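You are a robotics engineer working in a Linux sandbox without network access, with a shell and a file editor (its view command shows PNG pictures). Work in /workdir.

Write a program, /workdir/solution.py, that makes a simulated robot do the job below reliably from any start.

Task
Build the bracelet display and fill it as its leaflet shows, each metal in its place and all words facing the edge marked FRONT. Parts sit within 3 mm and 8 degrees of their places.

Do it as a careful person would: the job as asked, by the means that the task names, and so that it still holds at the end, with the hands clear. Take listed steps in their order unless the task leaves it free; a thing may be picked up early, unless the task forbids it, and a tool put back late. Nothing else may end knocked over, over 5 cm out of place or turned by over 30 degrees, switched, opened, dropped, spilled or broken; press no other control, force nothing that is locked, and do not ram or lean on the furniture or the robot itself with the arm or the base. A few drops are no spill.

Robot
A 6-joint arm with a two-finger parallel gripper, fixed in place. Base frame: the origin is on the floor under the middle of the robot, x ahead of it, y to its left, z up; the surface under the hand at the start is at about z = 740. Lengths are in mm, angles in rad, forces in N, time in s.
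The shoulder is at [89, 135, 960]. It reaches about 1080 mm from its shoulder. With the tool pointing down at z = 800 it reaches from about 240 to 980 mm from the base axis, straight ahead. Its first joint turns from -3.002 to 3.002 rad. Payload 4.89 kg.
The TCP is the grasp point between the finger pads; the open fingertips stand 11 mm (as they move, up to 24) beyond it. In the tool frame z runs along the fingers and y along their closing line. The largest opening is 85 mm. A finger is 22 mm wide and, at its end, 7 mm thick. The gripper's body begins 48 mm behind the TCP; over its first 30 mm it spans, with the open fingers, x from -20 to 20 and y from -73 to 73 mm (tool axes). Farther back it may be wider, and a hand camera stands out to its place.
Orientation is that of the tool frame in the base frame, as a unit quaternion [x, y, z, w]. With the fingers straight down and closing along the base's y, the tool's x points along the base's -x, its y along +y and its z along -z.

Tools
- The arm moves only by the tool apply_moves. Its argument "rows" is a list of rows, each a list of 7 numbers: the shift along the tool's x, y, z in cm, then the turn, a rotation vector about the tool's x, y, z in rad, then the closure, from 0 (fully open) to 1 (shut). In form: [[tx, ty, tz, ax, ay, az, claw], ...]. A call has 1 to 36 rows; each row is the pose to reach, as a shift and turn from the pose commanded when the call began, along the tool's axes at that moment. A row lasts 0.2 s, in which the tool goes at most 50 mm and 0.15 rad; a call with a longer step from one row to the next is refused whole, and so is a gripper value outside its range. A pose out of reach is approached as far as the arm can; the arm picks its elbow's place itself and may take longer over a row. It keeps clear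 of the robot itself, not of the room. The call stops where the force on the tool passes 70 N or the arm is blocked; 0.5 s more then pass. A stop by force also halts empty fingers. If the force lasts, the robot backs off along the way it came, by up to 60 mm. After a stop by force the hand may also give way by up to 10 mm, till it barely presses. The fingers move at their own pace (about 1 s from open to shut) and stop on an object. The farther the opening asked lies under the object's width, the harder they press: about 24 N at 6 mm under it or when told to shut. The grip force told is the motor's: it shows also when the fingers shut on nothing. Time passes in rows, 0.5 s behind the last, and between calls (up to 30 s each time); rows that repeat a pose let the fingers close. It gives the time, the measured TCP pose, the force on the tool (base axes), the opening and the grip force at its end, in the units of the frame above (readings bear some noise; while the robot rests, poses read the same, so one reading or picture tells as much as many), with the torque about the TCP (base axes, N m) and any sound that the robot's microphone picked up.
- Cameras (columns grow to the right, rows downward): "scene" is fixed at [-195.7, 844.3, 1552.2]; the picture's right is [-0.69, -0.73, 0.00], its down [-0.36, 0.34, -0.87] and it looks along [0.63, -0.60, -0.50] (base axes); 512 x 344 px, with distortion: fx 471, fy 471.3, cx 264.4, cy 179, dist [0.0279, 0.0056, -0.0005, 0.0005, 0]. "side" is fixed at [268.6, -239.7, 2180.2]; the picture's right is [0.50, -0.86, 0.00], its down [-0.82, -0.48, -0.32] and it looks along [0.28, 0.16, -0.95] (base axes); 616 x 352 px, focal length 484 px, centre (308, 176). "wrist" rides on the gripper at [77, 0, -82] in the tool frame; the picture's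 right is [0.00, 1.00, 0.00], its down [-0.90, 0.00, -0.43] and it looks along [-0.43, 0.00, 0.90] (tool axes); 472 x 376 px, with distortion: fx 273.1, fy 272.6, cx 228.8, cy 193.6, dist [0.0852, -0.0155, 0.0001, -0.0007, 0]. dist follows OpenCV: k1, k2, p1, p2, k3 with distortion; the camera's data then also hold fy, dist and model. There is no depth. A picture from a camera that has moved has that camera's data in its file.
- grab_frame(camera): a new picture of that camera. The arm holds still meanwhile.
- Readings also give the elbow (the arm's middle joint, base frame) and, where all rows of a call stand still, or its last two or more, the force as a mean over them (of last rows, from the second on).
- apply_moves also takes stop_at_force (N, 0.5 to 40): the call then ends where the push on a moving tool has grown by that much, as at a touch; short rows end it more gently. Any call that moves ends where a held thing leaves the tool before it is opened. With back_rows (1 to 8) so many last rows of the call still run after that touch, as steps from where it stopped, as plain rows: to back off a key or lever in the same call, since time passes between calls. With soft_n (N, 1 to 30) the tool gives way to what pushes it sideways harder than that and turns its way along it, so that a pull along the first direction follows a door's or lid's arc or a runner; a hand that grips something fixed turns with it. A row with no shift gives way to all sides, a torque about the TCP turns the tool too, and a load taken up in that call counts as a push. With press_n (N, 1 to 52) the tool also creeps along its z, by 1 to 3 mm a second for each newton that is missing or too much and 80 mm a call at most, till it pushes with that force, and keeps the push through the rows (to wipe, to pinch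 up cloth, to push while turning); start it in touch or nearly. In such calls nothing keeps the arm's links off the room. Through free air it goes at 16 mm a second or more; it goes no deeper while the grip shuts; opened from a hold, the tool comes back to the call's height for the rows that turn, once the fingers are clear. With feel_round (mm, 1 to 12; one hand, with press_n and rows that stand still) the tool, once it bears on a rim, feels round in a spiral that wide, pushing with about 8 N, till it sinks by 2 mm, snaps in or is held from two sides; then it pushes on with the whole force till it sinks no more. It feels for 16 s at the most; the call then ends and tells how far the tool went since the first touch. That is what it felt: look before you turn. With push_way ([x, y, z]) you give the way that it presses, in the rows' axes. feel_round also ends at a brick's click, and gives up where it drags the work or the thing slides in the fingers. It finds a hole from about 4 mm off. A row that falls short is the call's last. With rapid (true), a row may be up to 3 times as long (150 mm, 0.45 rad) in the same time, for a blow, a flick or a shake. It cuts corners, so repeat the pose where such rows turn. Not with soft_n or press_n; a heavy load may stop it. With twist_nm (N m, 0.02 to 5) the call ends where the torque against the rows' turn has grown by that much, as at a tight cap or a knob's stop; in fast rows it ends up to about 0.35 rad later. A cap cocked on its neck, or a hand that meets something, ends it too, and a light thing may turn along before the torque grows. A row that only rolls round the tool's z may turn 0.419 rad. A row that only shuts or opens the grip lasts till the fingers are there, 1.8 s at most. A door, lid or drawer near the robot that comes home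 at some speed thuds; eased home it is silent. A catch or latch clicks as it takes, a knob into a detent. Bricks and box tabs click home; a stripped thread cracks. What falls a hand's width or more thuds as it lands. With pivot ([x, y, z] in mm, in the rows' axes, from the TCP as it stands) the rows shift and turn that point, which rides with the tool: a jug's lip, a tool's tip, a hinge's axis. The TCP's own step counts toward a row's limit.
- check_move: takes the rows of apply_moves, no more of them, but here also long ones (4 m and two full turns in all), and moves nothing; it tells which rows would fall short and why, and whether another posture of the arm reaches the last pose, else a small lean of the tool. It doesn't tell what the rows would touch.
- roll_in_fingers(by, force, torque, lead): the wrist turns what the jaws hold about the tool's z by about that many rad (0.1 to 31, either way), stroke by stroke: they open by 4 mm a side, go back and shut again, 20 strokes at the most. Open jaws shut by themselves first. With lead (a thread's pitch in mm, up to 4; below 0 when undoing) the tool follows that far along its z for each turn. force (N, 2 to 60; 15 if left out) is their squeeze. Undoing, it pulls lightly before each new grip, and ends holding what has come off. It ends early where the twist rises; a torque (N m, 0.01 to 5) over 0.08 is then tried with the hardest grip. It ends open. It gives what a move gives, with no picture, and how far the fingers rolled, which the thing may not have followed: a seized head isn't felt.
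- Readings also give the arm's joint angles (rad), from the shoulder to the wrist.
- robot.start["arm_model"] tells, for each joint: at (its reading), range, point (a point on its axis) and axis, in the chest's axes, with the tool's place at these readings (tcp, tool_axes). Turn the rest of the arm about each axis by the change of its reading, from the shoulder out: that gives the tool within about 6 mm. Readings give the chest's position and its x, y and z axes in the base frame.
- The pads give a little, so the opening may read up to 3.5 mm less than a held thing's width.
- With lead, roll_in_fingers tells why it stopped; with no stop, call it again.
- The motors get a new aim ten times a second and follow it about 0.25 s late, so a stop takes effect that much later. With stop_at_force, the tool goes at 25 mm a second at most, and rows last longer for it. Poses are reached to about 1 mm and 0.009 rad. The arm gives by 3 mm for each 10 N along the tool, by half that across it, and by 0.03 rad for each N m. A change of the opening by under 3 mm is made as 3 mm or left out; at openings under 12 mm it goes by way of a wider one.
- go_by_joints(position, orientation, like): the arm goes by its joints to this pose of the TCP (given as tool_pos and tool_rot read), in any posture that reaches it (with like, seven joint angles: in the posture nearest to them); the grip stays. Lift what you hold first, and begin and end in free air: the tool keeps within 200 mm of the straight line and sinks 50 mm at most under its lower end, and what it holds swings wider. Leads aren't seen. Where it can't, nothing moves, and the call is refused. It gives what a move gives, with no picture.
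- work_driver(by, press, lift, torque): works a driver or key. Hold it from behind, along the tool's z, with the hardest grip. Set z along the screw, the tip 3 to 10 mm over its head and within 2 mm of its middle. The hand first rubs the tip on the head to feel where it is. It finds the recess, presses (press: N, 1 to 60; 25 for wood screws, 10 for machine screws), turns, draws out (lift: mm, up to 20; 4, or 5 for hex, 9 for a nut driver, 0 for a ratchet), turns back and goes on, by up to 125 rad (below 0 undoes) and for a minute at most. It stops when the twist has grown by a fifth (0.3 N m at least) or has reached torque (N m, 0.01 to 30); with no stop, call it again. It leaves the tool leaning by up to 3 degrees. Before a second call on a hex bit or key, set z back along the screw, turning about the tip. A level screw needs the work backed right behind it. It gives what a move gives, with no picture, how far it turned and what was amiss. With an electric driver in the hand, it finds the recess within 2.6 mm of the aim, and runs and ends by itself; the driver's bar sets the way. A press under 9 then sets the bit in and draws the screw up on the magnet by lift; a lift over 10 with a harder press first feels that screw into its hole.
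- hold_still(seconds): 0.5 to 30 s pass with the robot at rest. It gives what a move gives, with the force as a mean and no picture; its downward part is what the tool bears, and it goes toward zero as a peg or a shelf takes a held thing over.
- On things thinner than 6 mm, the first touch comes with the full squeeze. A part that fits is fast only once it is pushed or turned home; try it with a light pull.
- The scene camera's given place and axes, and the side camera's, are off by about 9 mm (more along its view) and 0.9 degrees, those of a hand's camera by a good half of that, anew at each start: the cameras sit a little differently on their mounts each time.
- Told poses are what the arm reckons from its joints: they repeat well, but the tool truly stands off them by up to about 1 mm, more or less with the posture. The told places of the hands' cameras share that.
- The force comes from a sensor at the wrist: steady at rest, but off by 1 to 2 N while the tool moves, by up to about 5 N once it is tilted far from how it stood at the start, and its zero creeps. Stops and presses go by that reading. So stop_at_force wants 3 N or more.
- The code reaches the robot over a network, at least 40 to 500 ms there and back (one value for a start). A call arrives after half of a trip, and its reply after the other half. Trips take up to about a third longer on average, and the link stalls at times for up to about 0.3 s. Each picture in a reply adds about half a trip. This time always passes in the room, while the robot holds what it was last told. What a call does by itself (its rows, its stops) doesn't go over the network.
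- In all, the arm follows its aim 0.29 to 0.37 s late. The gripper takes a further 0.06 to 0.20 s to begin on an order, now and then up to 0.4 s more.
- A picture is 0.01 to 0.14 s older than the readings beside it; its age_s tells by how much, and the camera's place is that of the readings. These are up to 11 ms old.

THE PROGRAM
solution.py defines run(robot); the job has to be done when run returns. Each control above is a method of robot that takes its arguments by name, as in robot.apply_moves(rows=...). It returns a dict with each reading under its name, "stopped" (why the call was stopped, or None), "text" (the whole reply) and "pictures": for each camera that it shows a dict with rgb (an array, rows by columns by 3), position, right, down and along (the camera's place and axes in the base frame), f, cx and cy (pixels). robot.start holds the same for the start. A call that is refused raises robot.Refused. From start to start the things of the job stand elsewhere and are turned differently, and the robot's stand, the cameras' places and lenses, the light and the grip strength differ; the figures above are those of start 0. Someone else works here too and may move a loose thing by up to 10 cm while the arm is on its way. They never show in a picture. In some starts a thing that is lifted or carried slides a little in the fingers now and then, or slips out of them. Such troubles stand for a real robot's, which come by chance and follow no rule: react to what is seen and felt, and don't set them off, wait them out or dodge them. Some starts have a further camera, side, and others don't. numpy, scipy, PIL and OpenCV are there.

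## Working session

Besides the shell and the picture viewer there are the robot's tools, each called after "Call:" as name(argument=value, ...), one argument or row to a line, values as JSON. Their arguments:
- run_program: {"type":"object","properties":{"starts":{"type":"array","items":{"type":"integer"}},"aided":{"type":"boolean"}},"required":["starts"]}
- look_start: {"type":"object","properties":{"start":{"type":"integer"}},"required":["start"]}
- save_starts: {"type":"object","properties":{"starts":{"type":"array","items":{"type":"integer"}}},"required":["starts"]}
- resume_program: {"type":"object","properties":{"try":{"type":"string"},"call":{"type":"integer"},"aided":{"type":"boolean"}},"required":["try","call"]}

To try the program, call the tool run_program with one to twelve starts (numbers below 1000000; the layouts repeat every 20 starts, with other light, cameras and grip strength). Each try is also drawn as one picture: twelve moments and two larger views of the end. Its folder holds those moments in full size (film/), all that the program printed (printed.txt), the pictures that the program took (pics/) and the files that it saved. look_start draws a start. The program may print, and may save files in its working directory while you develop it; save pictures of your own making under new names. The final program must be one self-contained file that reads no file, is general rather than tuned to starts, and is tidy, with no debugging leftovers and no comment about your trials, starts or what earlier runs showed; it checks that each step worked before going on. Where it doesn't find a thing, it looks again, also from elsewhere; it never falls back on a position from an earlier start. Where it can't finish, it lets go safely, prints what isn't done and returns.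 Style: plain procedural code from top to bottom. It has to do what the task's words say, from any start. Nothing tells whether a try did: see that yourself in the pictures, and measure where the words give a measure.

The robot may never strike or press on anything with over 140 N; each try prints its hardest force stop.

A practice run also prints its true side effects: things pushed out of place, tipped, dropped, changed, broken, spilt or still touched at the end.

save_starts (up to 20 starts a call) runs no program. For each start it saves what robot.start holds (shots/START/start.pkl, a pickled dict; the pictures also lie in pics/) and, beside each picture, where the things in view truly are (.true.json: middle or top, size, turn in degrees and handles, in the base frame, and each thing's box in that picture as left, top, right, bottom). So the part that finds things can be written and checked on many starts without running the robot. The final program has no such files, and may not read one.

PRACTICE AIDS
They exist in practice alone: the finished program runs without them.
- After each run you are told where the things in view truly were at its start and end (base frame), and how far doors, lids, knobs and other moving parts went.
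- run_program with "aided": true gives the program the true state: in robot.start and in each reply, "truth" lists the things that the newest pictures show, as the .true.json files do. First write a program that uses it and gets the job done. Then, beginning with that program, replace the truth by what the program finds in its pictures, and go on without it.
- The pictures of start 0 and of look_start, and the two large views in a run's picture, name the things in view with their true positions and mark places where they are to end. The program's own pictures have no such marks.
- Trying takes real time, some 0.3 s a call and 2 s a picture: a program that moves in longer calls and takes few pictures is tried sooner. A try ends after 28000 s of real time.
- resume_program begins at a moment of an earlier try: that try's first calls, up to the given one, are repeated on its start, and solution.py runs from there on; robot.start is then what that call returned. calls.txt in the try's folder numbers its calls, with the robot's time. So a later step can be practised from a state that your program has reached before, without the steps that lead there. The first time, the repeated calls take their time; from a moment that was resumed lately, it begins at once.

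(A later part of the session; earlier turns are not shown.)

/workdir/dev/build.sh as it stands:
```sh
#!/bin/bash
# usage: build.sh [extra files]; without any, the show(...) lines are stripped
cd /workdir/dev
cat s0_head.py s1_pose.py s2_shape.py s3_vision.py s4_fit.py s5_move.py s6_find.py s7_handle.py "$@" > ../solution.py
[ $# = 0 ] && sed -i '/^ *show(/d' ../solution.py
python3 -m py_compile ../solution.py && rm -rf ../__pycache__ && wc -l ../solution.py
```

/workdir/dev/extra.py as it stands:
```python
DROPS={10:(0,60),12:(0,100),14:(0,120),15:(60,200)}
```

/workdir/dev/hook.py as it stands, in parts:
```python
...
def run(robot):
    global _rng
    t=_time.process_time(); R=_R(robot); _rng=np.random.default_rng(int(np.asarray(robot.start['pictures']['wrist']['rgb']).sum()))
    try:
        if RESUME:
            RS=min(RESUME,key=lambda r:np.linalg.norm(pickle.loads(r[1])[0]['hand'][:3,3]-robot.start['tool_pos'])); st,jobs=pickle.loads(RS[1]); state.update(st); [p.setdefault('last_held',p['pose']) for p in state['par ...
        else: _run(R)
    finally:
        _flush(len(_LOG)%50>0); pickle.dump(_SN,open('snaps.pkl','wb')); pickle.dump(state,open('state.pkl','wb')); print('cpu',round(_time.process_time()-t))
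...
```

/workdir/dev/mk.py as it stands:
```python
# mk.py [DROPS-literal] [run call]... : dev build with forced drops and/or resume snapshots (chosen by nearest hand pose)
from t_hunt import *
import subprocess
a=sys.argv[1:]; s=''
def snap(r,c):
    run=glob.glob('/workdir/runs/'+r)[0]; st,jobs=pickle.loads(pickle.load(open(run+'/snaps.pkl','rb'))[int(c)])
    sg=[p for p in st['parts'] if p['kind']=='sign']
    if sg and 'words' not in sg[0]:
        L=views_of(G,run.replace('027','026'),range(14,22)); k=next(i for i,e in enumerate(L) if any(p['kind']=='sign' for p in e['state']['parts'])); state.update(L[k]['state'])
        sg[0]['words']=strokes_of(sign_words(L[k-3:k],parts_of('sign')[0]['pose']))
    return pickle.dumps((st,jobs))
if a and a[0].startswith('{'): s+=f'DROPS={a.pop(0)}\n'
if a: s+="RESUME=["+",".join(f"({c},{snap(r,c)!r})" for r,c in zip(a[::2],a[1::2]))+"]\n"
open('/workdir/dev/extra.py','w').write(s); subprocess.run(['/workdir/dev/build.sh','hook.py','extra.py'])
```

```bash
cd /workdir/dev; sed -n 1,300p s7_handle.py
```

```text
# ---------------------------------------------------------------- choosing a grasp

def grasps(holds, depths):
    """Hand poses in a part's frame, leaning every way about the closing line.

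    A hold is a pose between the pads, with y along the closing line, the part's width there and a cost;
    a depth tells how far the fingertips reach past that point, and a cost.
    """
    return [{"hand": hold @ pose(pitch=pitch) @ pose(z=fingertip(width) - depth), "width": width, "cost": cost + more}
            for hold, width, cost in holds for depth, more in depths for pitch in np.arange(-180, 180, 7.5)]


def oval_holds(a, b, z, slants):
    """Holds across an oval, for slants from its short axis with their costs."""
    return [(pose(0, 0, z, turn + side * slant), 2 * np.hypot(a * np.sin(np.radians(slant)), b * np.cos(np.radians(slant))), cost)
            for slant, cost in slants for side in ((1, -1) if slant % 90 else (1,)) for turn in (0, 180)]


GRASPS = {
    "side": grasps([(pose(0, 22, 53, 90), 10, 0), (pose(0, 22, 53, -90), 10, 5)], ((17, 0), (9, 1.5)))
    + grasps([(pose(0, 74.5, 88, yaw), 26, 8) for yaw in (0, 180)], ((4, 0), (-2.5, 0.5), (-5.5, 1), (-9, 3)))
    + grasps([(pose(0, y, z, roll=roll), width, cost) for roll in (90, -90)
              for y, z, width, cost in ((-3, 24.6, 75.2, 7), (-27, 6.5, 38.9, 7), (-57.5, 16.8, 33.6, 9))], ((4, 0), (1, 2))),
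    "step": grasps([(pose(x, 0, 4.5, yaw), 54, abs(x) / 12) for x in (0, -34, 34, -68, 68) for yaw in (0, 180)],
                   ((11, 0), (3.5, 1.5), (1.5, 3)))
    + grasps([(pose(x, 0, 4.5, yaw), 54, 12) for x in (-98, 98) for yaw in (0, 180)], ((8, 0), (2, 2)))
    + grasps([(pose(0, y, 12.5, yaw), 16.2, 9 + abs(y) / 3) for y in (0, -7, 7) for yaw in (90, -90)], ((2.2, 0), (-2, 3))),
    "sign": grasps([(pose(x, 0, z, yaw), 4, abs(x) / 10 + (z < 22)) for x, z, yaw in product((0, -45, 45), (33, 11), (0, 180))],
                   ((19, 0), (7, 1.5), (-2, 4)))
    + grasps([(pose(x, 0, 22.1, roll=roll), 44.2, abs(x) / 10) for x in (0, -35, 35, -70, 70) for roll in (90, -90)],
             ((8, 0), (4, 1), (1.4, 2))),
    "former": grasps(oval_holds(27.4, 20.1, 13, ((0, 0), (30, 2.5), (55, 4), (90, 3))), ((10, 0), (4, 1), (-3, 3))),
    "cuff": grasps(oval_holds(30.7, 23.2, 7.5, ((60, 0), (54, 0.75), (48, 1.5), (72, 0), (90, 0))),
                   ((5, 0), (2, 1.5), (-1.5, 3), (-5, 5)))}


def room_at(hand, width, points):
    """The room that the hand has round a grasp; far below zero where the arm can't take the pose."""
    over = hand @ pose(z=35)
    if (abs(roll_of(hand)) > ROLL_LIMIT - 5 or tilt_of(hand) > 62
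            or max(stretch(hand), stretch(over), cramp(hand), cramp(over)) > -3):
        return -100.0
    return min(room_round(hand, hand_boxes(width + 7), points, 3.0), arm_room(hand, points) - 6,
               wall_room(hand, width) - 6, wall_room(over, width) - 6)


def steadied(T):
    """A part's pose as the jaws will set it: without a slight tilt, or, upside down, without rocking on its pegs."""
    if tilt_of(T) > 158:
        return levelled(T @ pose(roll=180)) @ pose(roll=180)
    return levelled(T) if tilt_of(T) < 3.5 else T


def best_grasp(part, targets, at=None):
    """The best grasp both for picking a part, where it is or at another pose, and for placing it at one of the targets.

    It comes with that target and with a merit, which is under -100 where the hand has no room.
    """
    T, points = steadied(part["pose"] if at is None else at), obstacles(part)
    options, best, aloft = [], {"merit": -999.0, "room": -100.0}, pose(z=2 * TABLE)
    for grasp in GRASPS[part["kind"]]:
        lean = tilt_of(T @ grasp["hand"])
        if lean < 62:
            failures = sum(np.allclose(grasp["hand"][:3, :3], other[:3, :3], atol=0.2) for other in part["failed"])
            for target in targets:
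                tilt = tilt_of(target @ grasp["hand"])
                if tilt < 62:
                    awkwardness = lean / 12 + tilt / 5 + (max(lean, tilt) / 42) ** 4
                    options.append((grasp["cost"] + 3 * failures + awkwardness, grasp, target))
    for cost, grasp, target in sorted(options, key=lambda option: option[0]):
        if 5 - cost <= best["merit"]:
            break
        hand, width = grasp["hand"], grasp["width"]
        if room_round(aloft @ hand, hand_boxes(width + 7), transform(aloft, SHAPES[part["kind"]]["points"])) < 1:
            continue
        room = room_at(T @ hand, width, points)
        room = min(room, room_at(target @ hand, width, points) + 0.5) if room > -100 else room
        merit = min(room, 5) - 100 * (room < 0.7) - cost
        if merit > best["merit"]:
            best = {**grasp, "target": target, "merit": merit, "room": room}
    return best


# ---------------------------------------------------------------- picking

# How far a part goes down from first meeting its carrier until it is home.
ENTRY = {"side": 13, "step": 8, "sign": 18, "former": 7, "cuff": 26}
# How a held part may have moved, in the hand's frame: hardly, by sliding, or by sliding and tipping.
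FIRM = leeway(0.05, 0.5, 0.05, 0.05, 0.05, 0.3)
SLID = leeway(3, 0.5, 4, 0.05, 0.05, 0.3)
TIPPED = leeway(3, 0.5, 4, 0.1, 6, 0.3)
# By how much a slip has to agree better to be believed.
DOUBT = {"side": 0.1, "step": 0.12, "sign": 0.05, "former": 0.05, "cuff": 0.05}


def sight(robot, hand, kind, height):
    """Two views from the sides of the place under a hand pose, with the hand turned as it is there."""
    near = {"side": -10, "step": -50, "sign": -50}.get(kind, 35)
    return [view_from(robot, raised(hand @ pose(x, y, height), 15)) for x, y in ((near, -45), (75, 40))]


def hover_height(kind, grasp):
    """How far the hand has to go back from a grasp to have its fingertips clear of the part."""
    points = transform(inverse(grasp["hand"]), SHAPES[kind]["points"])
    return points[np.abs(points[:, 0]) < 25, 2].max() + fingertip(grasp["width"]) + 12


def twisted_holds():
    """Poses in the hand, near the last one, at which an oval that has turned between the pads fills the opening."""
    kind = state["held"]["kind"]
    middle, holds = pose(*middle_of(kind, state["in_hand"])), []
    for yaw in range(-90, 91, 4):
        T = middle @ pose(yaw=yaw) @ inverse(middle) @ state["in_hand"]
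        across = transform(T, SHAPES[kind]["points"])[:, 1]
        holds.append((abs(np.ptp(across) - state["opening"]) + abs(yaw) / 40, shifted(T, y=-(across.max() + across.min()) / 2)))
    return [pose(x, 0, z, pitch=pitch) @ T for _, T in sorted(holds, key=lambda pair: pair[0])[:4]
            for x, z, pitch in product(range(-12, 13, 4), (0, -5), (-12, 0, 12))]


def check_hold(robot):
    """Looks how the held part sits in the fingers now, compared with how it was gripped.

    The sign, when held by its faces, is seen edge-on, which shows no slip.
    """
    view, kind = look(robot), state["held"]["kind"]
    doubt = DOUBT[kind] if state["width"] > 6 else 1.0
    view.update(told=inverse(state["hand"]) @ view["told"], tool=UPRIGHT, held=[])
    oval, pads = leeway(0, 0, 0, 2, 0, 4) * (kind in ("former", "cuff")), pose(z=10 - fingertip(state["opening"]))
    if oval.any() and abs(state["opening"] - state["width"]) > 1:
        state["gripped"], _ = fit(kind, [view], [(twisted_holds(), TIPPED + oval / 2)], (), pads)
        state["width"] = state["opening"]
        show(f"  twisted {_:.2f}", inverse(pads) @ state["gripped"] @ inverse(state["in_hand"]) @ pads)
    gripped = state["gripped"]
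    shifts = [pose(x, 0, z) @ gripped for x, z in ((0, 4), (0, 0), (0, -4), (0, -9), (0, -14), (0, -19), (4, 0), (-4, 0))]
    tips = [pads @ pose(z=z, pitch=pitch) @ inverse(pads) @ gripped for z in (0, -6) for pitch in (-24, -14, -6, 0, 6, 14, 24)]
    T, score = fit(kind, [view], [([gripped], FIRM + oval), (shifts, SLID + oval)], (), pads, doubt)
    tipped, better = fit(kind, [view], [([state["in_hand"], *tips], TIPPED + oval)], (), pads)
    believed = better > score + doubt * (1 + apart(tipped, state["in_hand"])[1] / 15)
    state["in_hand"] = tipped if believed else T
    show(f"  hold {better if believed else score:.2f} {state['opening']}", inverse(pads) @ state["in_hand"] @ inverse(gripped) @ pads)


def is_covered(part):
    """Whether a step of the display hangs over a part."""
    own = transform(part["pose"], SHAPES[part["kind"]]["points"])
    return any(cdist(own[:, :2], transform(step["pose"], SHAPES["step"]["points"])[:, :2]).min() < 6
               for step in display() if step["kind"] == "step" and step["pose"][2, 3] > own[:, 2].max() - 3)


def draw_out(robot, part):
    """Draws the held part out from under a step, towards the side from which the hand came."""
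    plinth = display()[0]["pose"]
    way = plinth[:3, 1] * np.sign(transform(inverse(plinth) @ state["hand"], [0, 0, 200])[1] - 22.5)
    for rise in (4, 1, 1, 1, 0, 0, 0, 0):
        if not (state["held"] and is_covered(part) and creep(robot, shifted(state["hand"], *10 * way[:2], rise), 2.0, 10)):
            break


def lift(robot, part):
    """Lifts the part that the fingers have shut on; tells whether it stays in the hand."""
    gripped = inverse(state["hand"]) @ steadied(part["pose"])
    state.update(held=part, gripped=gripped, in_hand=gripped, width=state["opening"])
    part["handled"] = True
    check_hold(robot)
    state["gripped"] = state["in_hand"]
    draw_out(robot, part)
    creep(robot, shifted(state["hand"], z=28 + ENTRY[part["kind"]] * (part["kind"] in ("side", "sign"))), 2.5, 20)
    if state["held"]:
        check_hold(robot)
    return state["held"] is part


def pick(robot, part, targets):
    """Takes a part in a way that suits one of these targets and lifts it; tells whether it is in the hand."""
    kind, metal, grasp = part["kind"], part["metal"], best_grasp(part, targets)
    views = sight(robot, steadied(part["pose"]) @ grasp["hand"], kind, hover_height(kind, grasp) + 10)
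    if not refit(part, views):
        part["fallen"] = part["handled"]
        return False
    if kind == "cuff":
        name_metals([part], views)
    elif part["handled"]:
        tell_way_up(part, views)
    grasp = best_grasp(part, targets)
    show(f"  grasp merit {grasp['merit']:.1f} room {grasp['room']:.1f} w {grasp.get('width', 0):.0f}", grasp.get("hand"))
    if part["metal"] != metal or grasp["room"] < 0:
        return False
    width, hover = grasp["width"], hover_height(kind, grasp)
    grip(robot, width + (14 if width < 30 else 8))
    views.append(view_from(robot, steadied(part["pose"]) @ grasp["hand"] @ pose(z=hover)))
    if agreement(kind, views[-1:], part["pose"], hiding(part)) < 0.15 or not refit(part, views):
        return False
    hand = steadied(part["pose"]) @ grasp["hand"]
    if settle(robot, hand @ pose(z=hover - 8)) and (creep(robot, hand, 2.5, 5) or apart(state["hand"], hand)[0] < 2):
        grip(robot, 0)
        if abs(state["opening"] - width) < 1.3:
            return lift(robot, part)
    show(f"  missed: opening {state['opening']} for {width:.1f}, {state['stopped']}", state["hand"], hand)
    part["failed"].append(grasp["hand"])
    grip(robot, max(state["opening"], width + 10))
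    move(robot, hand @ pose(z=hover), 10)
    return False


# ---------------------------------------------------------------- placing

# Offsets along and across the hand at which a part is tried again where it lands on a rim.
PROBES = [(0, 0), (1.2, 0), (-1.2, 0), (0, 1.1), (0, -1.1), (2.4, 0), (-2.4, 0), (0, 2.2), (0, -2.2), (0, 0)]


def alike(kind, T):
    """The poses that are the same to look at for a part of this kind."""
    return [T, T @ pose(yaw=180)] if kind in ("step", "former") else [T]


def place_of(job):
    return levelled(display()[0]["pose"]) @ job["place"]


def seats_of(job):
    """Where a part may go: by where the parts that carry it really are, and within its play towards its place."""
    seat, carriers = place_of(job), [other["part"] for other in job["on"]]
    if len(carriers) == 2:
        left, right = (transform(part["pose"], job["place"][:3, 3] - [0, 0, PLINTH_HEIGHT]) for part in carriers)
        seat = pose(*(left + right) / 2, bearing(right - left))
    elif carriers:
        T = min(alike(carriers[0]["kind"], levelled(carriers[0]["pose"])), key=lambda T: apart(T, seat)[1])
        seat = T @ inverse(job["on"][0]["place"]) @ job["place"]
    return alike(job["kind"], shifted(seat, *(place_of(job) - seat)[:3, 3] * [0.35, 0.35, 1]))


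def sight_seat(robot, job, hand):
    """Measures the display and a job's carriers, with the hand turned as it will be there."""
    views = sight(robot, hand, job["kind"], ENTRY[job["kind"]] + 25)
    if not follow_display(views) and find_display(robot):
        return
    for carrier in job["on"]:
        if in_sight(carrier["part"], views):
            refit(carrier["part"], views)


def best_target(targets):
    """The target that suits the way the part is held, and the room that the hand has there."""
    points = obstacles()
    hands = [target @ inverse(state["in_hand"]) for target in targets]
    rooms = [room_at(hand, state["width"], points) for hand in hands]
    best = np.argmax([min(room, 5) - abs(roll_of(hand)) / 500 - tilt_of(hand) / 20 for room, hand in zip(rooms, hands)])
    return targets[best], rooms[best]


def stops_on_way(start, target):
    """Poses low over the table that bring a part in from FRONT; from behind they lead round the robot's side."""
    plinth, table = levelled(display()[0]["pose"]), state["table"]
    ends = transform(inverse(plinth), [start[:3, 3], target[:3, 3]])
    stops = [(transform(plinth, [x, min(y, -150), 38]), target) for x, y, _ in ends]
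    if ends[0, 1] > max(abs(ends[0, 0]), 120):
        corners = transform(inverse(table), [start[:3, 3], stops[1][0]])
        stops[:1] = [(transform(table, [-215, y, 38]), steadied(start)) for _, y, _ in corners]
    return [shifted(T, *(place - T[:3, 3])) for place, T in stops]


def carry(robot, target):
    """Takes the held part to a pose, and looks how it is held; tells whether it got there.

    What goes high up on the display is kept low for as long as may be.
    """
    part = state["held"]
    if part["kind"] in ("step", "former", "cuff") and np.hypot(*(target - part["pose"])[:2, 3]) > 110:
        for stop in stops_on_way(part["pose"], target):
            if not travel(robot, raised(stop @ inverse(state["in_hand"]), 20)):
                return False
        check_hold(robot)
    if not travel(robot, target @ inverse(state["in_hand"])):
        return False
    check_hold(robot)
    return True


def touch_down(robot, aim, entry, depth):
    """Feels the way down to a hand pose, and up to `depth` beyond it; tells whether the part met something."""
    if not settle(robot, shifted(aim, z=entry + 22)):
        return False
    if creep(robot, shifted(aim, z=entry + 4), 2.0, 4) and settle(robot, shifted(aim, z=entry + 4)):
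        creep(robot, shifted(aim, z=-depth), 1.0, 4)
    return bool(state["held"] and state["stopped"])


def lower(robot, target, entry, offsets, rims):
    """Lowers the held part onto a target, trying these offsets while it lands on a rim; tells whether it is down.

    It is down where the touch comes as low as the grip suggests, just where the picture of the hold
    suggests, or well below an earlier touch. `rims` collects the heights of those.
    """
    for x, y in offsets:
        if not state["held"] or not carry(robot, shifted(target, z=entry + 22)):
            return False
        hand = target @ inverse(state["in_hand"])
        if room_at(hand, state["width"], obstacles()) < -1:
```

```bash
cd /workdir/dev; sed -n 301,600p s7_handle.py
```

```text
            return False
        slide = (hand @ state["gripped"])[2, 3] - target[2, 3]
        aim = shifted(hand, *levelled(hand)[:3, :3] @ [x, y, 0])
        touched = touch_down(robot, aim, entry, 8 + max(slide, 0))
        show(f"  down {x} {y} {touched} slide {slide:.1f}", state["hand"], hand)
        height, allowed = state["hand"][2, 3] - hand[2, 3], max(entry / 2, 3.5)
        if touched and (height + slide < allowed or abs(height) < 2.5 or state["hand"][2, 3] < max(rims) - 0.7 * entry - 1):
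            return True
        rims.append(state["hand"][2, 3] if touched else 0)
        if state["held"]:
            move(robot, shifted(aim, z=entry + 22), 8)
    return False


def insert(robot, job):
    """Brings the held part into its place; tells whether it went home."""
    rims = [0]
    for offsets in ([(0, 0), (0, 0)], PROBES):
        target, room = best_target(seats_of(job))
        if room < -1:
            return False
        if offsets is PROBES:
            sight_seat(robot, job, shifted(target, z=15) @ inverse(state["in_hand"]))
        if lower(robot, best_target(seats_of(job))[0], ENTRY[job["kind"]], offsets, rims):
            return True
        if not state["held"]:
            return False
    return False


def release(robot, wider=8):
    """Lets go and draws the hand back."""
    state["held"] = None
    grip(robot, state["opening"] + wider)
    move(robot, state["hand"] @ pose(z=45), 8)


def free_spot(length, width):
    """The middle of a bare patch of the table between the display and the robot, with room round it."""
    frame, points = state["table"] @ pose(-220, yaw=90), obstacles()
    ground = patch((-length / 2, length / 2), (-width / 2, width / 2), 0, 10)
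    box = np.array([[[-length / 2, -width / 2, -99], [length / 2, width / 2, 0]]])

    def merit(T):
        bare = np.nan_to_num(measure_at(state["front_views"], transform(T, ground), bareness)) > 0.3
        room = room_round(shifted(T, z=60), box, points, 9)
        return bare.mean() + min(room, 10) / 10 + room / 200 - apart(frame, T)[0] / 2000
    return max((frame @ pose(*place) for place in patch((-200, 200), (-60, 60), 0, 20)), key=merit)


def resting_places(part):
    """Poses in which to put a part down meanwhile: upright, so that it can be set upright, and anyhow.

    The sign goes on the tray: into its holders, on end into a slot, or flat on the rails.
    """
    kind = part["kind"]
    if kind == "sign":
        tray = parts_of("tray")[0]["pose"]
        in_holders = [tray @ pose(0, 35, 12) @ turn for turn in SIGN_TURNS]
        upright, anyhow = in_holders[:2], in_holders[2:] + [tray @ pose(0, -92, 20, roll=-90) @ turn for turn in SIGN_TURNS]
        halfway = [tray @ pose(0, y - 2, 10, roll=-15) @ pose(22.1, 0, 128, pitch=-90) @ turn
                   for y in TRAY_SLOT_Y for turn in SIGN_TURNS]
    else:
        spot = free_spot(*{"side": (230, 190), "step": (400, 90)}.get(kind, (110, 100)))
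        spots = [spot @ pose(yaw=turn) for turn in ((0, 180) if kind == "step" else range(0, 360, 45))]
        rests = [shifted(rest, *-middle_of(kind, rest)[:2]) for rest in RESTS[kind]]
        upright, anyhow = [T @ rests[0] for T in spots], [T @ rest for T in spots for rest in rests[1:]]
        halfway = anyhow
    return [upright, [T for T in halfway if best_grasp(part, upright, T)["merit"] > -100], anyhow]


def lay_flat(robot):
    """Lowers a step that stands on one end along the arc about that end; it swivels between the pads meanwhile."""
    start, pads = state["hand"], pose(z=10 - fingertip(state["opening"]))
    foot = min(transform(state["held"]["pose"], [[-128, 0, 0], [128, 0, 0]]), key=lambda end: end[2])
    arm = (start @ pads)[:3, 3] - foot
    length, rise = np.linalg.norm(arm), np.degrees(np.arctan2(arm[2], np.hypot(*arm[:2])))
    poses = []
    for share in np.linspace(0, 1, 37)[1:]:
        place = (pose(*foot, bearing(arm), -3.5 - (rise - 3.5) * (1 - share)) @ pose(length))[:3, 3]
        hand = between(start, levelled(start), share)
        poses.append(shifted(hand, *(place - (hand @ pads)[:3, 3])))
    send(robot, poses, stop_at_force=25)
    if state["held"]:
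        state["held"]["pose"] = state["held"]["last_held"] = pose(*foot[:2], TABLE, bearing(arm)) @ pose(128)


def let_lean(robot):
    """Lets go of the sign that stands on end in a slot of the tray; it sinks back against the slot's rim."""
    sign = state["held"]
    foot = min(transform(sign["pose"], [[-120, 0, 22], [120, 0, 22]]), key=lambda end: end[2])
    slot = pose(*foot, yaw_of(parts_of("tray")[0]["pose"]))
    release(robot, 65 - state["opening"])
    sign["pose"] = sign["last_held"] = slot @ pose(roll=-12) @ inverse(slot) @ sign["pose"]


def put_down(robot, places):
    """Puts the held part down in the first of the lists of poses that the hand has room for, or else as it is."""
    part = state["held"]
    entry = 14 if part["kind"] == "sign" else 0
    for targets in filter(None, places):
        target, room = best_target(targets)
        if room > -1 and lower(robot, target, entry, PROBES if entry else PROBES[:2], [0]):
            break
        if not state["held"]:
            return
    else:
        travel(robot, raised(shifted(state["hand"], *(places[0][0][:2, 3] - state["hand"][:2, 3])), 25))
        for _ in range(5):
            if not creep(robot, shifted(state["hand"], z=-60), 2.0, 4):
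                break
    on_end = state["held"] and abs(part["pose"][2, 0]) > 0.8
    if on_end and part["kind"] == "step":
        lay_flat(robot)
    if on_end and part["kind"] == "sign":
        let_lean(robot)
    if state["held"]:
        release(robot)


# ---------------------------------------------------------------- the job

def leaflet():
    """The leaflet's steps in their order: each part's kind, metal and place, and the steps that carry it."""
    def job(name, kind, place, on=(), metal=None):
        return {"name": name, "kind": kind, "place": place, "on": on, "metal": metal, "part": None, "attempts": 0}
    sides = [job(f"{name} side", "side", pose(x, 0.4, PLINTH_HEIGHT)) for name, x in (("left", -SIDE_X), ("right", SIDE_X))]
    steps = [job(f"{name} step", "step", pose(0, y, z), sides) for name, y, z in (("lower", -57.5, 44), ("upper", 22.5, 80))]
    formers = [job(f"{name} former of the {step['name']}", "former", step["place"] @ pose(x, 0, STEP_THICKNESS), [step])
               for step in steps for name, x in zip(("left", "middle", "right"), PEG_X)]
    cuffs = [job(f"{metal} cuff on the {former['name']}", "cuff", former["place"], [former], metal)
             for former, metal in zip(formers, ("aluminium", "brass", "copper", "copper", "aluminium", "brass"))]
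    cuffs.sort(key=lambda cuff: cuff["metal"])
    return [*reversed(sides), *steps, *formers, *cuffs, job("sign", "sign", pose(0, 74.6, 115), sides)]


def is_done(job):
    return job["part"] is not None


def sits_within(job, part, distance, angle):
    """Whether a part is this near to a job's place."""
    kind, T = job["kind"], part["pose"]
    return any(np.linalg.norm(middle_of(kind, T) - middle_of(kind, place)) < distance and apart(T, place)[1] < angle
               for place in alike(kind, place_of(job)))


def next_part(job):
    """The loose part to take for a job: one that has been moved before, else the one that is easiest to take."""
    parts = [part for part in parts_of(job["kind"]) if not part["placed"] and part["metal"] == job["metal"]]
    return max(parts, key=lambda part: (part["handled"], best_grasp(part, seats_of(job))["merit"]), default=None)


def turn_over(robot, part):
    """Moves a part that can't go into its place directly to where it can be taken better.

    Where the hand has no way to take it, it is sought anew.
    """
    if part["kind"] == "sign":
        follow_tray(views_near(robot, transform(parts_of("tray")[0]["pose"], [0, 60, 0]), "tray", 40))
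    else:
        look_in_front(robot)
    places = resting_places(part)
    for i, targets in enumerate(places):
        if best_grasp(part, targets)["merit"] > -100:
            if pick(robot, part, targets):
                put_down(robot, places[i:])
            return
    part.update(fallen=part["handled"], last_held=part["pose"])


def judge(robot, job, part, hand):
    """Looks closely how a part sits, and ticks the job off if it sits well."""
    views, T = sight(robot, hand, job["kind"], 50), part["pose"]
    follow_display(views)
    if tilt_of(T) < 12:
        seated = pose(*T[:2, 3], place_of(job)[2, 3], yaw_of(T))
        part["pose"], _ = fit(job["kind"], views, [([seated], SEATED), ([T], LOOSE)], hiding(part))
    part["placed"] = True
    found = refit(part, views)
    if found and job["kind"] not in ("cuff", "sign"):
        tell_way_up(part, views)
    elif found and job["attempts"] > 1:
        read_words(robot, part)
    part["placed"] = found and sits_within(job, part, *((2.3, 5.5) if job["attempts"] < 4 else (3, 8)))
    job["part"] = part if part["placed"] else None
    show(f"  placed {part['placed']}", part["pose"], place_of(job))


def place_part(robot, job, part):
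    """Picks a part, puts it in its place and looks how it sits."""
    if job["kind"] in ("cuff", "sign") and part["handled"] and not sits_within(job, part, 4, 10):
        read_words(robot, part)
    grasp = best_grasp(part, seats_of(job))
    if "hand" in grasp and sits_within(job, part, 4, 10):
        judge(robot, job, part, grasp["target"] @ grasp["hand"])
    if is_done(job):
        return
    if grasp["merit"] < -100 or (tilt_of(part["pose"]) > 30 and job["kind"] != "sign"):
        turn_over(robot, part)
        return
    sight_seat(robot, job, grasp["target"] @ grasp["hand"])
    if best_grasp(part, seats_of(job))["merit"] < -100 or not pick(robot, part, seats_of(job)):
        return
    if insert(robot, job):
        hand = state["hand"]
        release(robot)
        judge(robot, job, part, hand)
    elif state["held"]:
        put_down(robot, resting_places(part))


def review(jobs, views):
    """Takes back the steps whose parts aren't in their places any more; a part that carries others is in its place."""
    for job in reversed(jobs):
        carries = any(is_done(other) and any(job is carrier for carrier in other["on"]) for other in jobs)
        part = job["part"]
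        if part and not carries and in_sight(part, views):
            if not (refit(part, views) and sits_within(job, part, 3, 8)):
                part["placed"], job["part"] = False, None
            show(f"  final {job['name']} {part['placed']}", part["pose"], place_of(job))


def work_on(robot, job):
    """Makes one attempt at a step of the leaflet."""
    job["attempts"] += 1
    part = next_part(job)
    if part is None:
        survey(robot, SURVEY_SHIFTS[job["attempts"] % 3])
        job["attempts"] += 1
        return
    show(f"== {job['name']}", part["pose"])
    place_part(robot, job, part)
    if not is_done(job) and not part["fallen"]:
        grip(robot, 85)
        look_round(robot, part)


def inspect(robot, jobs):
    """Looks over the whole display."""
    grip(robot, 85)
    views = views_round(robot, display()[0]["pose"][:3, 3] + [0, 0, 50], [
        (0, -60, 0, 240, 0), (-60, 0, 0, 230, 15), (0, 60, 0, 240, 0), (40, 0, 0, 270, 0)])
    follow_display(views)
    review(jobs, views)


def build(robot, jobs):
    """Works through the leaflet in its order, going back to any step that has come undone."""
    while True:
        fallen = [part for part in state["parts"] if part["fallen"]]
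        for part in fallen:
            hunt(robot, part)
        if fallen or all(map(is_done, jobs)):
            inspect(robot, jobs)
        job = next((job for job in jobs if not is_done(job)), None)
        if job is None or job["attempts"] >= 12:
            return
        work_on(robot, job)


def run(robot):
    note(robot.start)
    first = make_view(robot.start["pictures"]["wrist"])
    state["tool_in_camera"] = inverse(first["told"]) @ state["hand"] @ UPRIGHT
    jobs = leaflet()
    if find_plinth(robot):
        find_surroundings(robot)
        look_in_front(robot)
        for shift in SURVEY_SHIFTS:
            if any(len(parts_of(job["kind"])) < COUNT[job["kind"]] for job in jobs):
                survey(robot, shift)
        build(robot, jobs)
    missing = [job["name"] for job in jobs if not is_done(job)]
    print("Not done: " + "; ".join(missing) if missing else "The display is built and filled.")
```

```bash
cd /workdir/dev; export OMP_NUM_THREADS=1 OPENBLAS_NUM_THREADS=1
python3 - <<'E'
s=open('hook.py').read()
s=s.replace("_rng=np.random.default_rng(int(np.asarray(robot.start['pictures']['wrist']['rgb']).sum()))","_p=robot.start.get('pictures',{}).get('wrist'); _rng=np.random.default_rng(int(np.asarray(_p['rgb']).sum()) if _p else int(abs(sum(robot.start['tool_pos']))*10))")
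open('hook.py','w').write(s)
E
python3 mk.py '{16:(250,300)}' 026_start35 1177; tail -30 ../runs/026_start35/dbg.txt; cat ev.sh
```

```text
2024 ../solution.py
[269] snap 1177
[269] == sign 719.3 285.3 749.6 | -87.0 0.3 -0.8
[271]   display 0.55 d -0.0 0.1 -0.1 | 0.1 -0.0 -0.0
[273]   refit sign 0.54 d 0.2 -1.1 2.0 | -0.2 -0.3 0.8
[273]   grasp merit 5.0 room 21.5 w 4 0.0 0.0 38.4 | 0.0 0.0 0.0
[274]   refit sign 0.54 d 0.0 -0.1 0.1 | -0.0 0.0 0.0
[275]   hold 0.38 4.0 0.0 -0.4 0.0 | 0.0 -0.0 0.0
[276]   hold 0.30 4.0 -0.0 0.0 -0.0 | 0.0 -0.0 0.0
[277]   hold 0.30 4.0 -0.0 -0.0 -0.0 | -0.1 -0.0 0.0
[277]   down 0 0 True slide 0.0 d 0.1 -0.4 -0.1 | 0.2 0.1 -0.2
[279]   display 0.59 d 0.1 0.4 -0.1 | -0.0 -0.0 -0.0
[279]   refit sign 0.57 d 0.1 0.8 -0.1 | 0.2 0.0 0.0
[279]   placed True d -0.1 0.3 -0.1 | 0.6 0.0 0.0
[283]   display 0.64 d -0.2 -0.2 0.1 | 0.0 0.0 -0.1
[283]   refit sign 0.72 d -0.1 0.1 -0.4 | -0.2 -0.0 -0.0
[283]   final sign True d -0.1 0.5 -0.5 | 0.5 0.0 -0.1
[283]   refit cuff 0.58 d -0.0 0.2 -0.1 | -0.2 0.0 -0.0
[283]   final copper cuff on the left former of the upper step True d 0.6 1.6 0.1 | -0.5 0.0 -0.1
[283]   refit cuff 0.60 d 0.1 0.1 0.0 | 0.1 0.0 0.0
[283]   final copper cuff on the right former of the lower step True d 0.3 0.9 0.0 | 1.5 0.0 -0.1
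[283]   refit cuff 0.58 d 0.0 0.1 0.0 | 0.4 -0.0 0.0
[283]   final brass cuff on the right former of the upper step True d 0.4 1.1 -0.0 | 2.3 0.0 -0.1
[283]   refit cuff 0.52 d 0.1 -0.0 0.1 | -0.3 0.0 0.0
[283]   final brass cuff on the middle former of the lower step True d 0.7 0.3 1.1 | 0.2 2.0 -1.2
[283]   refit cuff 0.64 d -0.0 0.0 0.1 | -0.1 -0.0 -0.0
[283]   final aluminium cuff on the middle former of the upper step True d 0.1 1.5 0.5 | 0.4 -0.3 1.8
[283]   refit cuff 0.61 d -0.0 -0.1 -0.0 | 0.1 0.0 0.0
[283]   final aluminium cuff on the left former of the lower step True d 1.1 0.1 0.1 | 2.3 0.0 -0.0
The display is built and filled.
cpu 602
#!/bin/bash
# ev.sh RUN [from-pattern] : event lines of a run
grep -E '==|slipped|way up|missed|placed|hunt [0-9]|down|grasp|STOP|TEST|tray|refused|Error|twisted' /workdir/runs/$1*/dbg.txt | sed -n "/${2:-.}/,\$p" | sed -e "s/ on the//; s/ former of the//; s/stopped in row//" | cut -c1-100 | head -${N:-50}
```

Call:
resume_program(
  try="026_start35",
  call=1177,
  aided=true,
)

```text
start 35: the program ran to its end; ended at 4571 s after 955 calls; force stops 0; side effects: none; picture: runs/029_start35/film.png
truly, at the start (base frame, mm): display plinth middle [661.0, -20.0, 749.0], turned -94.0 degrees; stepped side middle [765.0, 289.0, 815.0], turned 3.0 degrees; cuff former middle [721.0, -211.0, 761.0], turned -27.0 degrees; aluminium wide cuff middle [460.0, -399.0, 747.0], turned 149.0 degrees; stepped side middle [807.0, 291.0, 815.0], turned 3.0 degrees; cuff former middle [707.0, -291.0, 761.0], turned -81.0 degrees; brass wide cuff middle [573.0, -325.0, 755.0], turned -90.0 degrees; cuff former middle [715.0, -415.0, 761.0], turned -90.0 degrees; cuff former middle [804.0, -407.0, 761.0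], turned 147.0 degrees; display step middle [653.0, 282.0, 766.0], turned -87.0 degrees; cuff former middle [809.0, -199.0, 761.0], turned -75.0 degrees; copper wide cuff middle [623.0, -432.0, 755.0], turned -170.0 degrees; display step middle [573.0, 278.0, 766.0], turned -87.0 degrees; cuff former middle [778.0, -302.0, 761.0], turned -171.0 degrees; aluminium wide cuff middle [582.0, -212.0, 755.0], turned 144.0 degrees; brass wide cuff middle [643.0, -325.0, 755.0], turned -90.0 degrees
truly, at the end (base frame, mm): display plinth middle [661.0, -20.0, 749.0], turned -94.0 degrees; stepped side middle [654.0, -133.0, 809.0], turned -94.0 degrees; cuff former middle [679.0, -91.0, 842.0], turned -93.0 degrees; aluminium wide cuff middle [683.0, -22.0, 836.0], turned -93.0 degrees; stepped side middle [670.0, 92.0, 809.0], turned -94.0 degrees; cuff former middle [604.0, -17.0, 806.0], turned 86.0 degrees; brass wide cuff middle [602.0, -18.0, 800.0], turned -92.0 degrees; cuff former middle [684.0, -22.0, 842.0], turned 87.0 degrees; cuff former middle [609.0, 51.0, 806.0], turned 87.0 degrees; display step middle [684.0, -23.0, 828.0], turned 86.0 degrees; cuff former middle [690.0, 45.0, 842.0], turned 86.0 degrees; copper wide cuff middle [598.0, -85.0, 800.0], turned 87.0 degrees; display step middle [604.0, -17.0, 792.0], turned 86.0 degrees; cuff former middle [600.0, -85.0, 806.0], turned 87.0 degrees; aluminium wide cuff middle [607.0, 50.0, 800.0], turned 88.0 degrees; brass wide cuff middle [678.0, -91.0, 836.0], turned -92.0 degrees
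left ['sign']
cpu 1101
```

```bash
cd /workdir/dev; N=90 ./ev.sh 029
```

```text
[-1] == sign 719.3 285.3 749.6 | -87.0 0.3 -0.8
[3]   grasp merit 5.0 room 21.6 w 4 0.0 0.0 38.4 | 0.0 0.0 0.0
[6] TEST drop sign 294 d d -277.6 -35.9 29.0 | 6.2 -0.1 0.3
[14] hunt 0.62 716.5 292.6 763.6 | -92.8 0.8 -85.4
[14]   way up 85 2.22 -0.09 0.49 -0.05
[18] == sign 716.5 292.6 763.6 | -92.8 0.8 -85.4
[22]   tray 0.64 683.6 283.2 739.6 | -87.0 -0.0 -0.0
[24]   way up 85 0.40 -0.09 -0.00 -0.05
[24]   grasp merit -16.1 room 3.3 w 44 -5.4 -20.0 22.1 | 165.0 -0.0 -90.0
[28]   down 0 0 True slide -0.0 d 1.5 0.1 1.1 | 0.1 0.0 0.2
[32]   tray 0.70 683.3 283.2 739.3 | -87.1 -0.0 -0.0
[32] == sign 863.0 312.8 865.0 | -178.0 62.2 -90.5
[36]   tray 0.65 683.6 283.3 739.2 | -87.1 -0.0 -0.0
[38]   way up 90 1.00 -0.09 0.22 -0.09
[38]   grasp merit 1.8 room 50.0 w 44 -12.2 -7.0 22.1 | 120.0 0.0 -90.0
[42]   down 0 0 True slide 2.2 d -0.1 -0.4 0.5 | 0.1 -0.1 0.0
[46]   tray 0.70 683.3 283.4 739.1 | -87.1 -0.0 -0.0
[46] == sign 862.7 314.0 865.0 | -177.1 62.3 -89.9
[50]   tray 0.65 683.6 283.3 739.1 | -87.1 -0.0 -0.0
[52]   way up 90 1.03 -0.09 0.21 -0.09
[52]   grasp merit 1.8 room 50.0 w 44 -12.2 -7.0 22.1 | 120.0 0.0 -90.0
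[56]   down 0 0 True slide 0.5 d 0.5 -0.4 2.5 | -0.0 -0.1 0.0
[60]   tray 0.70 683.2 283.3 739.0 | -87.1 -0.0 -0.0
[60] == sign 862.5 313.8 865.1 | -177.0 62.3 -89.8
[64]   tray 0.67 683.7 283.3 739.0 | -87.1 -0.0 -0.0
[66]   way up 89 0.99 -0.09 0.22 -0.09
[66]   grasp merit 1.8 room 50.0 w 44 -12.2 -7.0 22.1 | 120.0 0.0 -90.0
[70]   down 0 0 True slide 2.0 d 0.5 0.1 2.9 | -0.4 -0.1 0.1
[74]   tray 0.71 683.3 283.4 738.9 | -87.1 -0.0 -0.0
[90] hunt 0.25 832.1 272.8 768.8 | -179.0 -6.2 91.3
[98] hunt 0.62 939.2 319.3 755.9 | 1.1 6.0 90.3
[98]   way up 90 -0.06 2.15 -0.09 0.47
[102] == sign 939.2 319.3 755.9 | -178.9 -6.0 -90.3
[106]   tray 0.65 683.7 283.2 739.0 | -87.1 -0.0 -0.0
[108]   way up 90 0.51 -0.06 0.02 -0.09
[108]   grasp merit -6.5 room 1.0 w 44 70.0 -14.1 22.1 | 180.0 0.0 -90.0
[112]   down 0 0 True slide 3.2 d -0.1 0.3 7.6 | 0.1 -0.3 -0.2
[113]   down 1.2 0 True slide 3.3 d 1.3 0.1 2.1 | 0.3 0.2 -0.2
[117]   tray 0.66 683.8 283.2 738.9 | -87.1 -0.0 -0.0
[117] == sign 591.0 279.1 759.3 | -86.7 0.0 -87.8
[121]   tray 0.66 683.7 283.4 739.1 | -87.1 -0.0 -0.0
[123]   way up 88 0.86 -0.09 0.08 -0.09
[123]   grasp merit -7.3 room 7.9 w 44 -11.0 -14.3 22.1 | 142.5 0.0 -90.0
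[127]   down 0 0 True slide -0.0 d 1.1 0.0 2.3 | 0.0 -0.4 0.0
[131]   tray 0.71 683.3 283.3 738.9 | -87.2 -0.0 -0.0
[131] == sign 862.9 313.3 865.1 | -177.6 62.2 -90.4
[135]   tray 0.66 683.8 283.2 738.9 | -87.1 -0.0 -0.0
[137]   way up 90 1.02 -0.09 0.22 -0.09
[137]   grasp merit 1.8 room 50.0 w 44 -12.2 -7.0 22.1 | 120.0 0.0 -90.0
[141]   down 0 0 True slide 2.8 d 0.4 0.2 1.9 | 0.1 -0.0 -0.1
[145]   tray 0.72 683.4 283.4 738.8 | -87.2 -0.0 -0.0
[145] == sign 863.0 313.5 864.8 | -177.5 62.2 -90.2
[149]   tray 0.64 683.8 283.3 738.9 | -87.1 -0.0 -0.0
[151]   way up 90 1.03 -0.09 0.21 -0.09
[151]   grasp merit 1.8 room 50.0 w 44 -12.2 -7.0 22.1 | 120.0 0.0 -90.0
[155]   down 0 0 True slide 1.8 d 0.3 -0.0 0.6 | -0.0 -0.1 -0.0
[159]   tray 0.70 683.4 283.4 738.9 | -87.1 -0.0 -0.0
[179] hunt 0.65 940.1 273.9 755.6 | 1.4 6.0 -89.9
[179]   way up 90 0.47 -0.09 2.20 -0.06
[183] == sign 939.0 318.1 755.6 | -178.6 -6.0 -90.1
[187]   tray 0.65 683.7 283.3 739.0 | -87.1 -0.0 -0.0
[189]   way up 89 0.51 -0.06 0.04 -0.09
[189]   grasp merit -6.5 room 1.0 w 44 70.0 -14.1 22.1 | 180.0 0.0 -90.0
[193]   down 0 0 True slide -0.5 d -0.3 0.0 6.5 | 0.1 0.1 0.1
[197]   tray 0.67 684.0 283.2 738.9 | -87.1 -0.0 -0.0
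[197] == sign 591.7 277.9 759.5 | -87.0 -0.1 -88.0
[201]   tray 0.66 683.8 283.2 738.9 | -87.1 -0.0 -0.0
[203]   way up 88 0.81 -0.09 0.08 -0.09
[203]   grasp merit -7.3 room 6.5 w 44 -11.0 -14.3 22.1 | 142.5 0.0 -90.0
[207]   down 0 0 True slide -0.0 d 1.7 0.2 1.7 | -0.1 0.3 -0.3
[211]   tray 0.72 683.4 283.4 738.9 | -87.1 -0.0 -0.0
[211] == sign 862.8 313.5 864.8 | -176.9 62.3 -89.6
[215]   tray 0.67 683.9 283.2 738.9 | -87.1 -0.0 -0.0
[217]   way up 89 1.02 -0.09 0.21 -0.09
[217]   grasp merit 1.8 room 50.0 w 44 -12.2 -7.0 22.1 | 120.0 0.0 -90.0
[221]   down 0 0 True slide 1.9 d 0.3 -0.3 0.8 | 0.1 0.2 -0.1
[225]   tray 0.71 683.4 283.4 738.8 | -87.1 -0.0 -0.0
```

View /workdir/runs/029_start35/film.png

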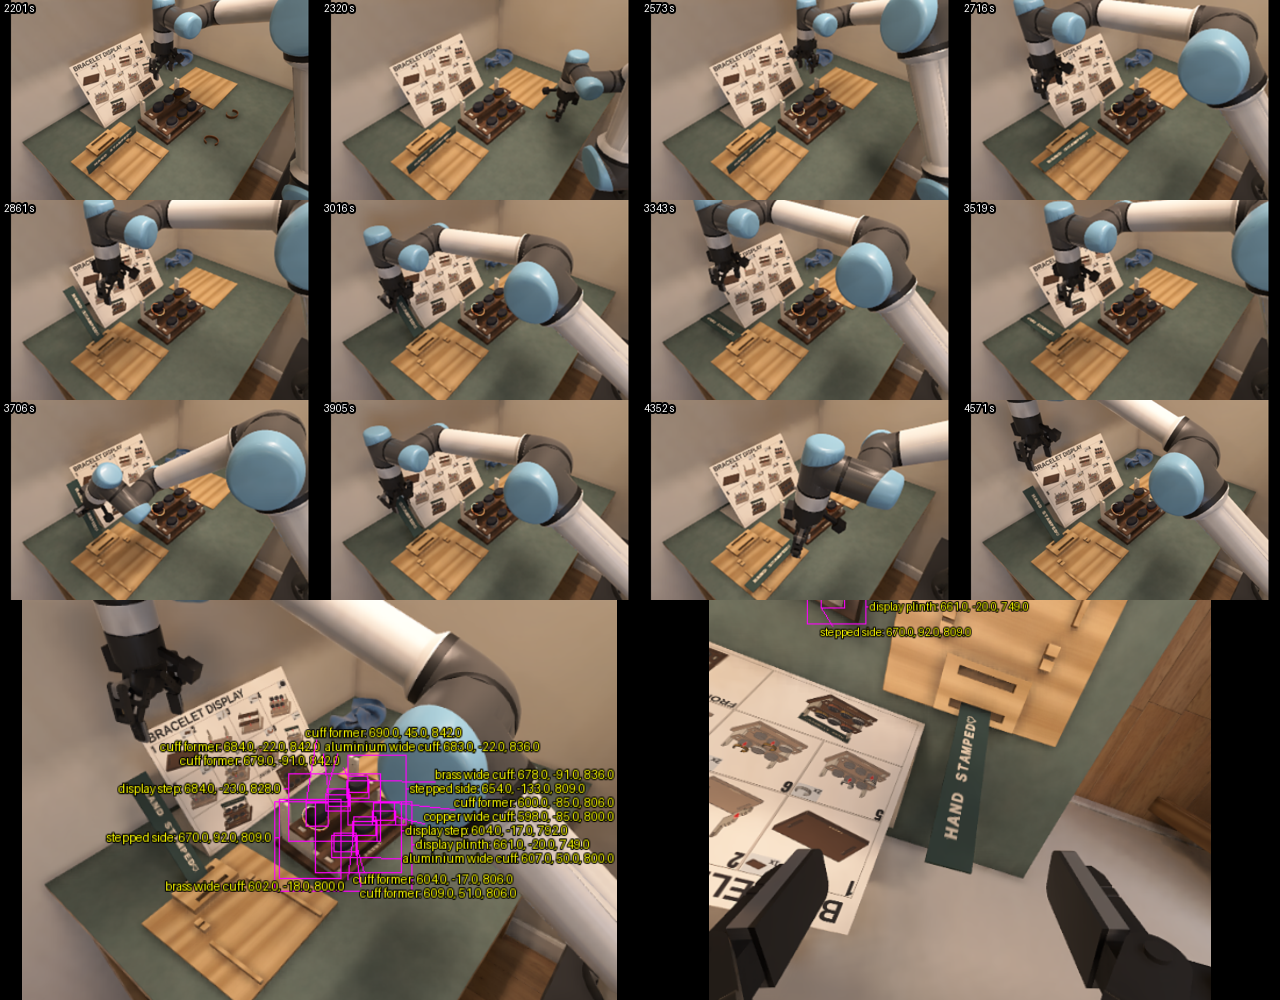

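```bash
cd /workdir/dev; export OMP_NUM_THREADS=1 OPENBLAS_NUM_THREADS=1; cat t_hunt.py base.py | head -60; cat t_e15.py
```

```text
# t_hunt.py RUN [k] : replays the k-th hunt of a run
from dbg import *
import time
G=source('s0_head','s1_pose','s2_shape','s3_vision','s4_fit','s5_move','s6_find','s7_handle'); G['show']=lambda *a:None
globals().update({k:v for k,v in G.items() if not k.startswith('__')})
def txt(T): return 'None' if T is None else '%.1f %.1f %.1f | %.1f %.1f %.1f'%(*T[:3,3],*Rotation.from_matrix(T[:3,:3]).as_euler('ZYX',degrees=True))
def cases(run):
    run=glob.glob('/workdir/runs/'+run)[0]; L=views_of(G,run); S=pickle.load(open(run+'/snaps.pkl','rb'))
    for n,s in S.items():
        st,jobs=pickle.loads(s); f=[p for p in st['parts'] if p['fallen']]
        if not f: continue
        V=[e for e in L if e['n']>n][:4]
        if len(V)<4: continue
        state.clear(); state.update(st); part=f[0]; part.setdefault('last_held',part['pose']); state['parts']=all_but(part); follow_display(V)
        if part['kind'] in INSIDE and 'colour' not in part: part['colour']=np.median(colours_at(L[9:18],part['home'],INSIDE[part['kind']]),axis=0)
        key={'cuff':'wide cuff'}.get(part['kind'],part['kind'])
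        known=[middle_of(p['kind'],p['pose']) for p in parts_of(part['kind'])]
        tr=[x for x in (V[-1]['truth'] or []) if key in x['name'] and not (key=='step' and 'stepped' in x['name']) and min([np.linalg.norm(k-x['centre']) for k in known]+[99])>15]
        yield n,part,V,[(x['centre'],x['yaw'],x['tilt']) for x in tr]
if __name__=='__main__':
  for r in sys.argv[1:]:
    for n,part,V,tr in cases(r):
        t=time.time(); T,s=fallen_pose(part,V); print(r,n,V[0]['i'],part['kind'],'%.2f'%s,txt(T),'mid',T is not None and middle_of(part['kind'],T).round(),'truth',tr,'%.0fs'%(time.time()-t))
import numpy as np, cv2, pickle
from scipy.spatial.transform import Rotation as Rot
CAM=np.array([77.,0,-82])
DOWN=Rot.from_quat([0,1,0,0])
class S: pass
LOG=[]
def init(robot):
    S.r=robot; S.last=robot.start; S.claw=0.0
def pos(): return np.array(S.last['tool_pos'],float)
def rot(): return Rot.from_quat(S.last['tool_rot'])
def wrap(a): return (a+180)%360-180
def Rz(a): return Rot.from_euler('z',a,degrees=True)
def down(yaw,tilt=0.0):
    return Rz(yaw)*Rot.from_euler('y',-tilt,degrees=True)*DOWN
def heading(p):
    x,y=p[0]-60,p[1]; return np.degrees(np.arctan2(y,x)-np.arcsin(133/np.hypot(x,y)))
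def split(R):
    q=(R*DOWN.inv()).as_quat(); yaw=np.degrees(2*np.arctan2(q[2],q[3]))
    return yaw,(Rz(-yaw)*R*DOWN.inv()).as_rotvec()
def send(rows,**kw):
    S.last=S.r.apply_moves(rows=[[float(x) for x in r] for r in rows],**kw); return S.last
def move(p=None,R=None,claw=None,step=40,astep=0.13,**kw):
    p=pos() if p is None else np.array(p,float); R=rot() if R is None else R
    if claw is not None: S.claw=claw
    while True:
        p0,R0=pos(),rot(); y0,t0=split(R0); y1,t1=split(R)
        r0,r1=wrap(y0-heading(p0)),wrap(y1-heading(p))
        n=int(max(1,np.ceil(np.linalg.norm(p-p0)/step),np.ceil((np.radians(abs(r1-r0+heading(p)-heading(p0)))+np.linalg.norm(t1-t0))/astep*1.1)))
        m=min(n,36); rows=[]
        for k in range(1,m+1):
            s=k/n; q=p0+(p-p0)*s; Q=Rz(heading(q)+r0+(r1-r0)*s)*Rot.from_rotvec(t0+(t1-t0)*s)*DOWN
            rows.append([*(R0.inv().apply(q-p0)/10),*(R0.inv()*Q).as_rotvec(),S.claw])
        o=send(rows,**kw)
        if o['stopped']: print('stopped',o['stopped']); return o
        if m==n: return o
def snap(tag='',cam='wrist'):
    g=S.r.grab_frame(camera=cam)['pictures'][cam]
from t_hunt import *
G['show']=lambda n,T=None,r=None: ('tray' in n or 'way' in n or 'found' in n) and print('   ',n,txt(T))
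import warnings; warnings.simplefilter('ignore')
def g(b,T): return '%.1f'%b['merit']+(' r%.1f w%d lean %.0f tilt %.0f'%(b['room'],b['width'],tilt_of(T@b['hand']),tilt_of(b['target']@b['hand'])) if 'hand' in b else '')
for run in ('026_start33','026_start36','020_start22','020_start23','026_start35'):
    L=views_of(G,f'/workdir/runs/{run}',range(14,22)); k=next(i for i,e in enumerate(L) if any(p['kind']=='sign' for p in e['state']['parts'])); state.clear(); state.update(L[k]['state'])
    state['parts']=all_but(*parts_of('sign'),*parts_of('tray')); V=L[k-3:k]; take_stock(V,('sign',)); sg=parts_of('sign')[0]; tray=parts_of('tray')[0]
    print(run,'std %.2f'%sign_words(V,sg['pose']).std(),'sign in tray',txt(inverse(tray['pose'])@sg['pose']))
    state.update(L[-12]['state']); state['held']=None; state['parts']=all_but(*parts_of('sign'),*parts_of('tray'))+[sg,tray]; seat=[levelled(display()[0]['pose'])@pose(0,74.6,115)]
    t=time.time(); P=resting_places(sg); print('  places',[len(p) for p in P],'%.1fs'%(time.time()-t),'to seat',[g(best_grasp(sg,seat,T),T) for T in P[1][:4]])
    for n,T in (('rails',P[2][2]),('rails',P[2][3]),('table',state['table']@pose(-200,0,1.92,70,0,90)),('behind',display()[0]['pose']@pose(0,105,1.92,0,0,-90))): print('  ',n,[g(best_grasp(sg,p,T),T) for p in P])
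words=sg['words']
L=views_of(G,'/workdir/runs/027_start35',range(93,101)); state.update(L[102]['state']); sg=parts_of('sign')[0]; sg['words']=words; tell_way_up(sg,L[97:101])
```

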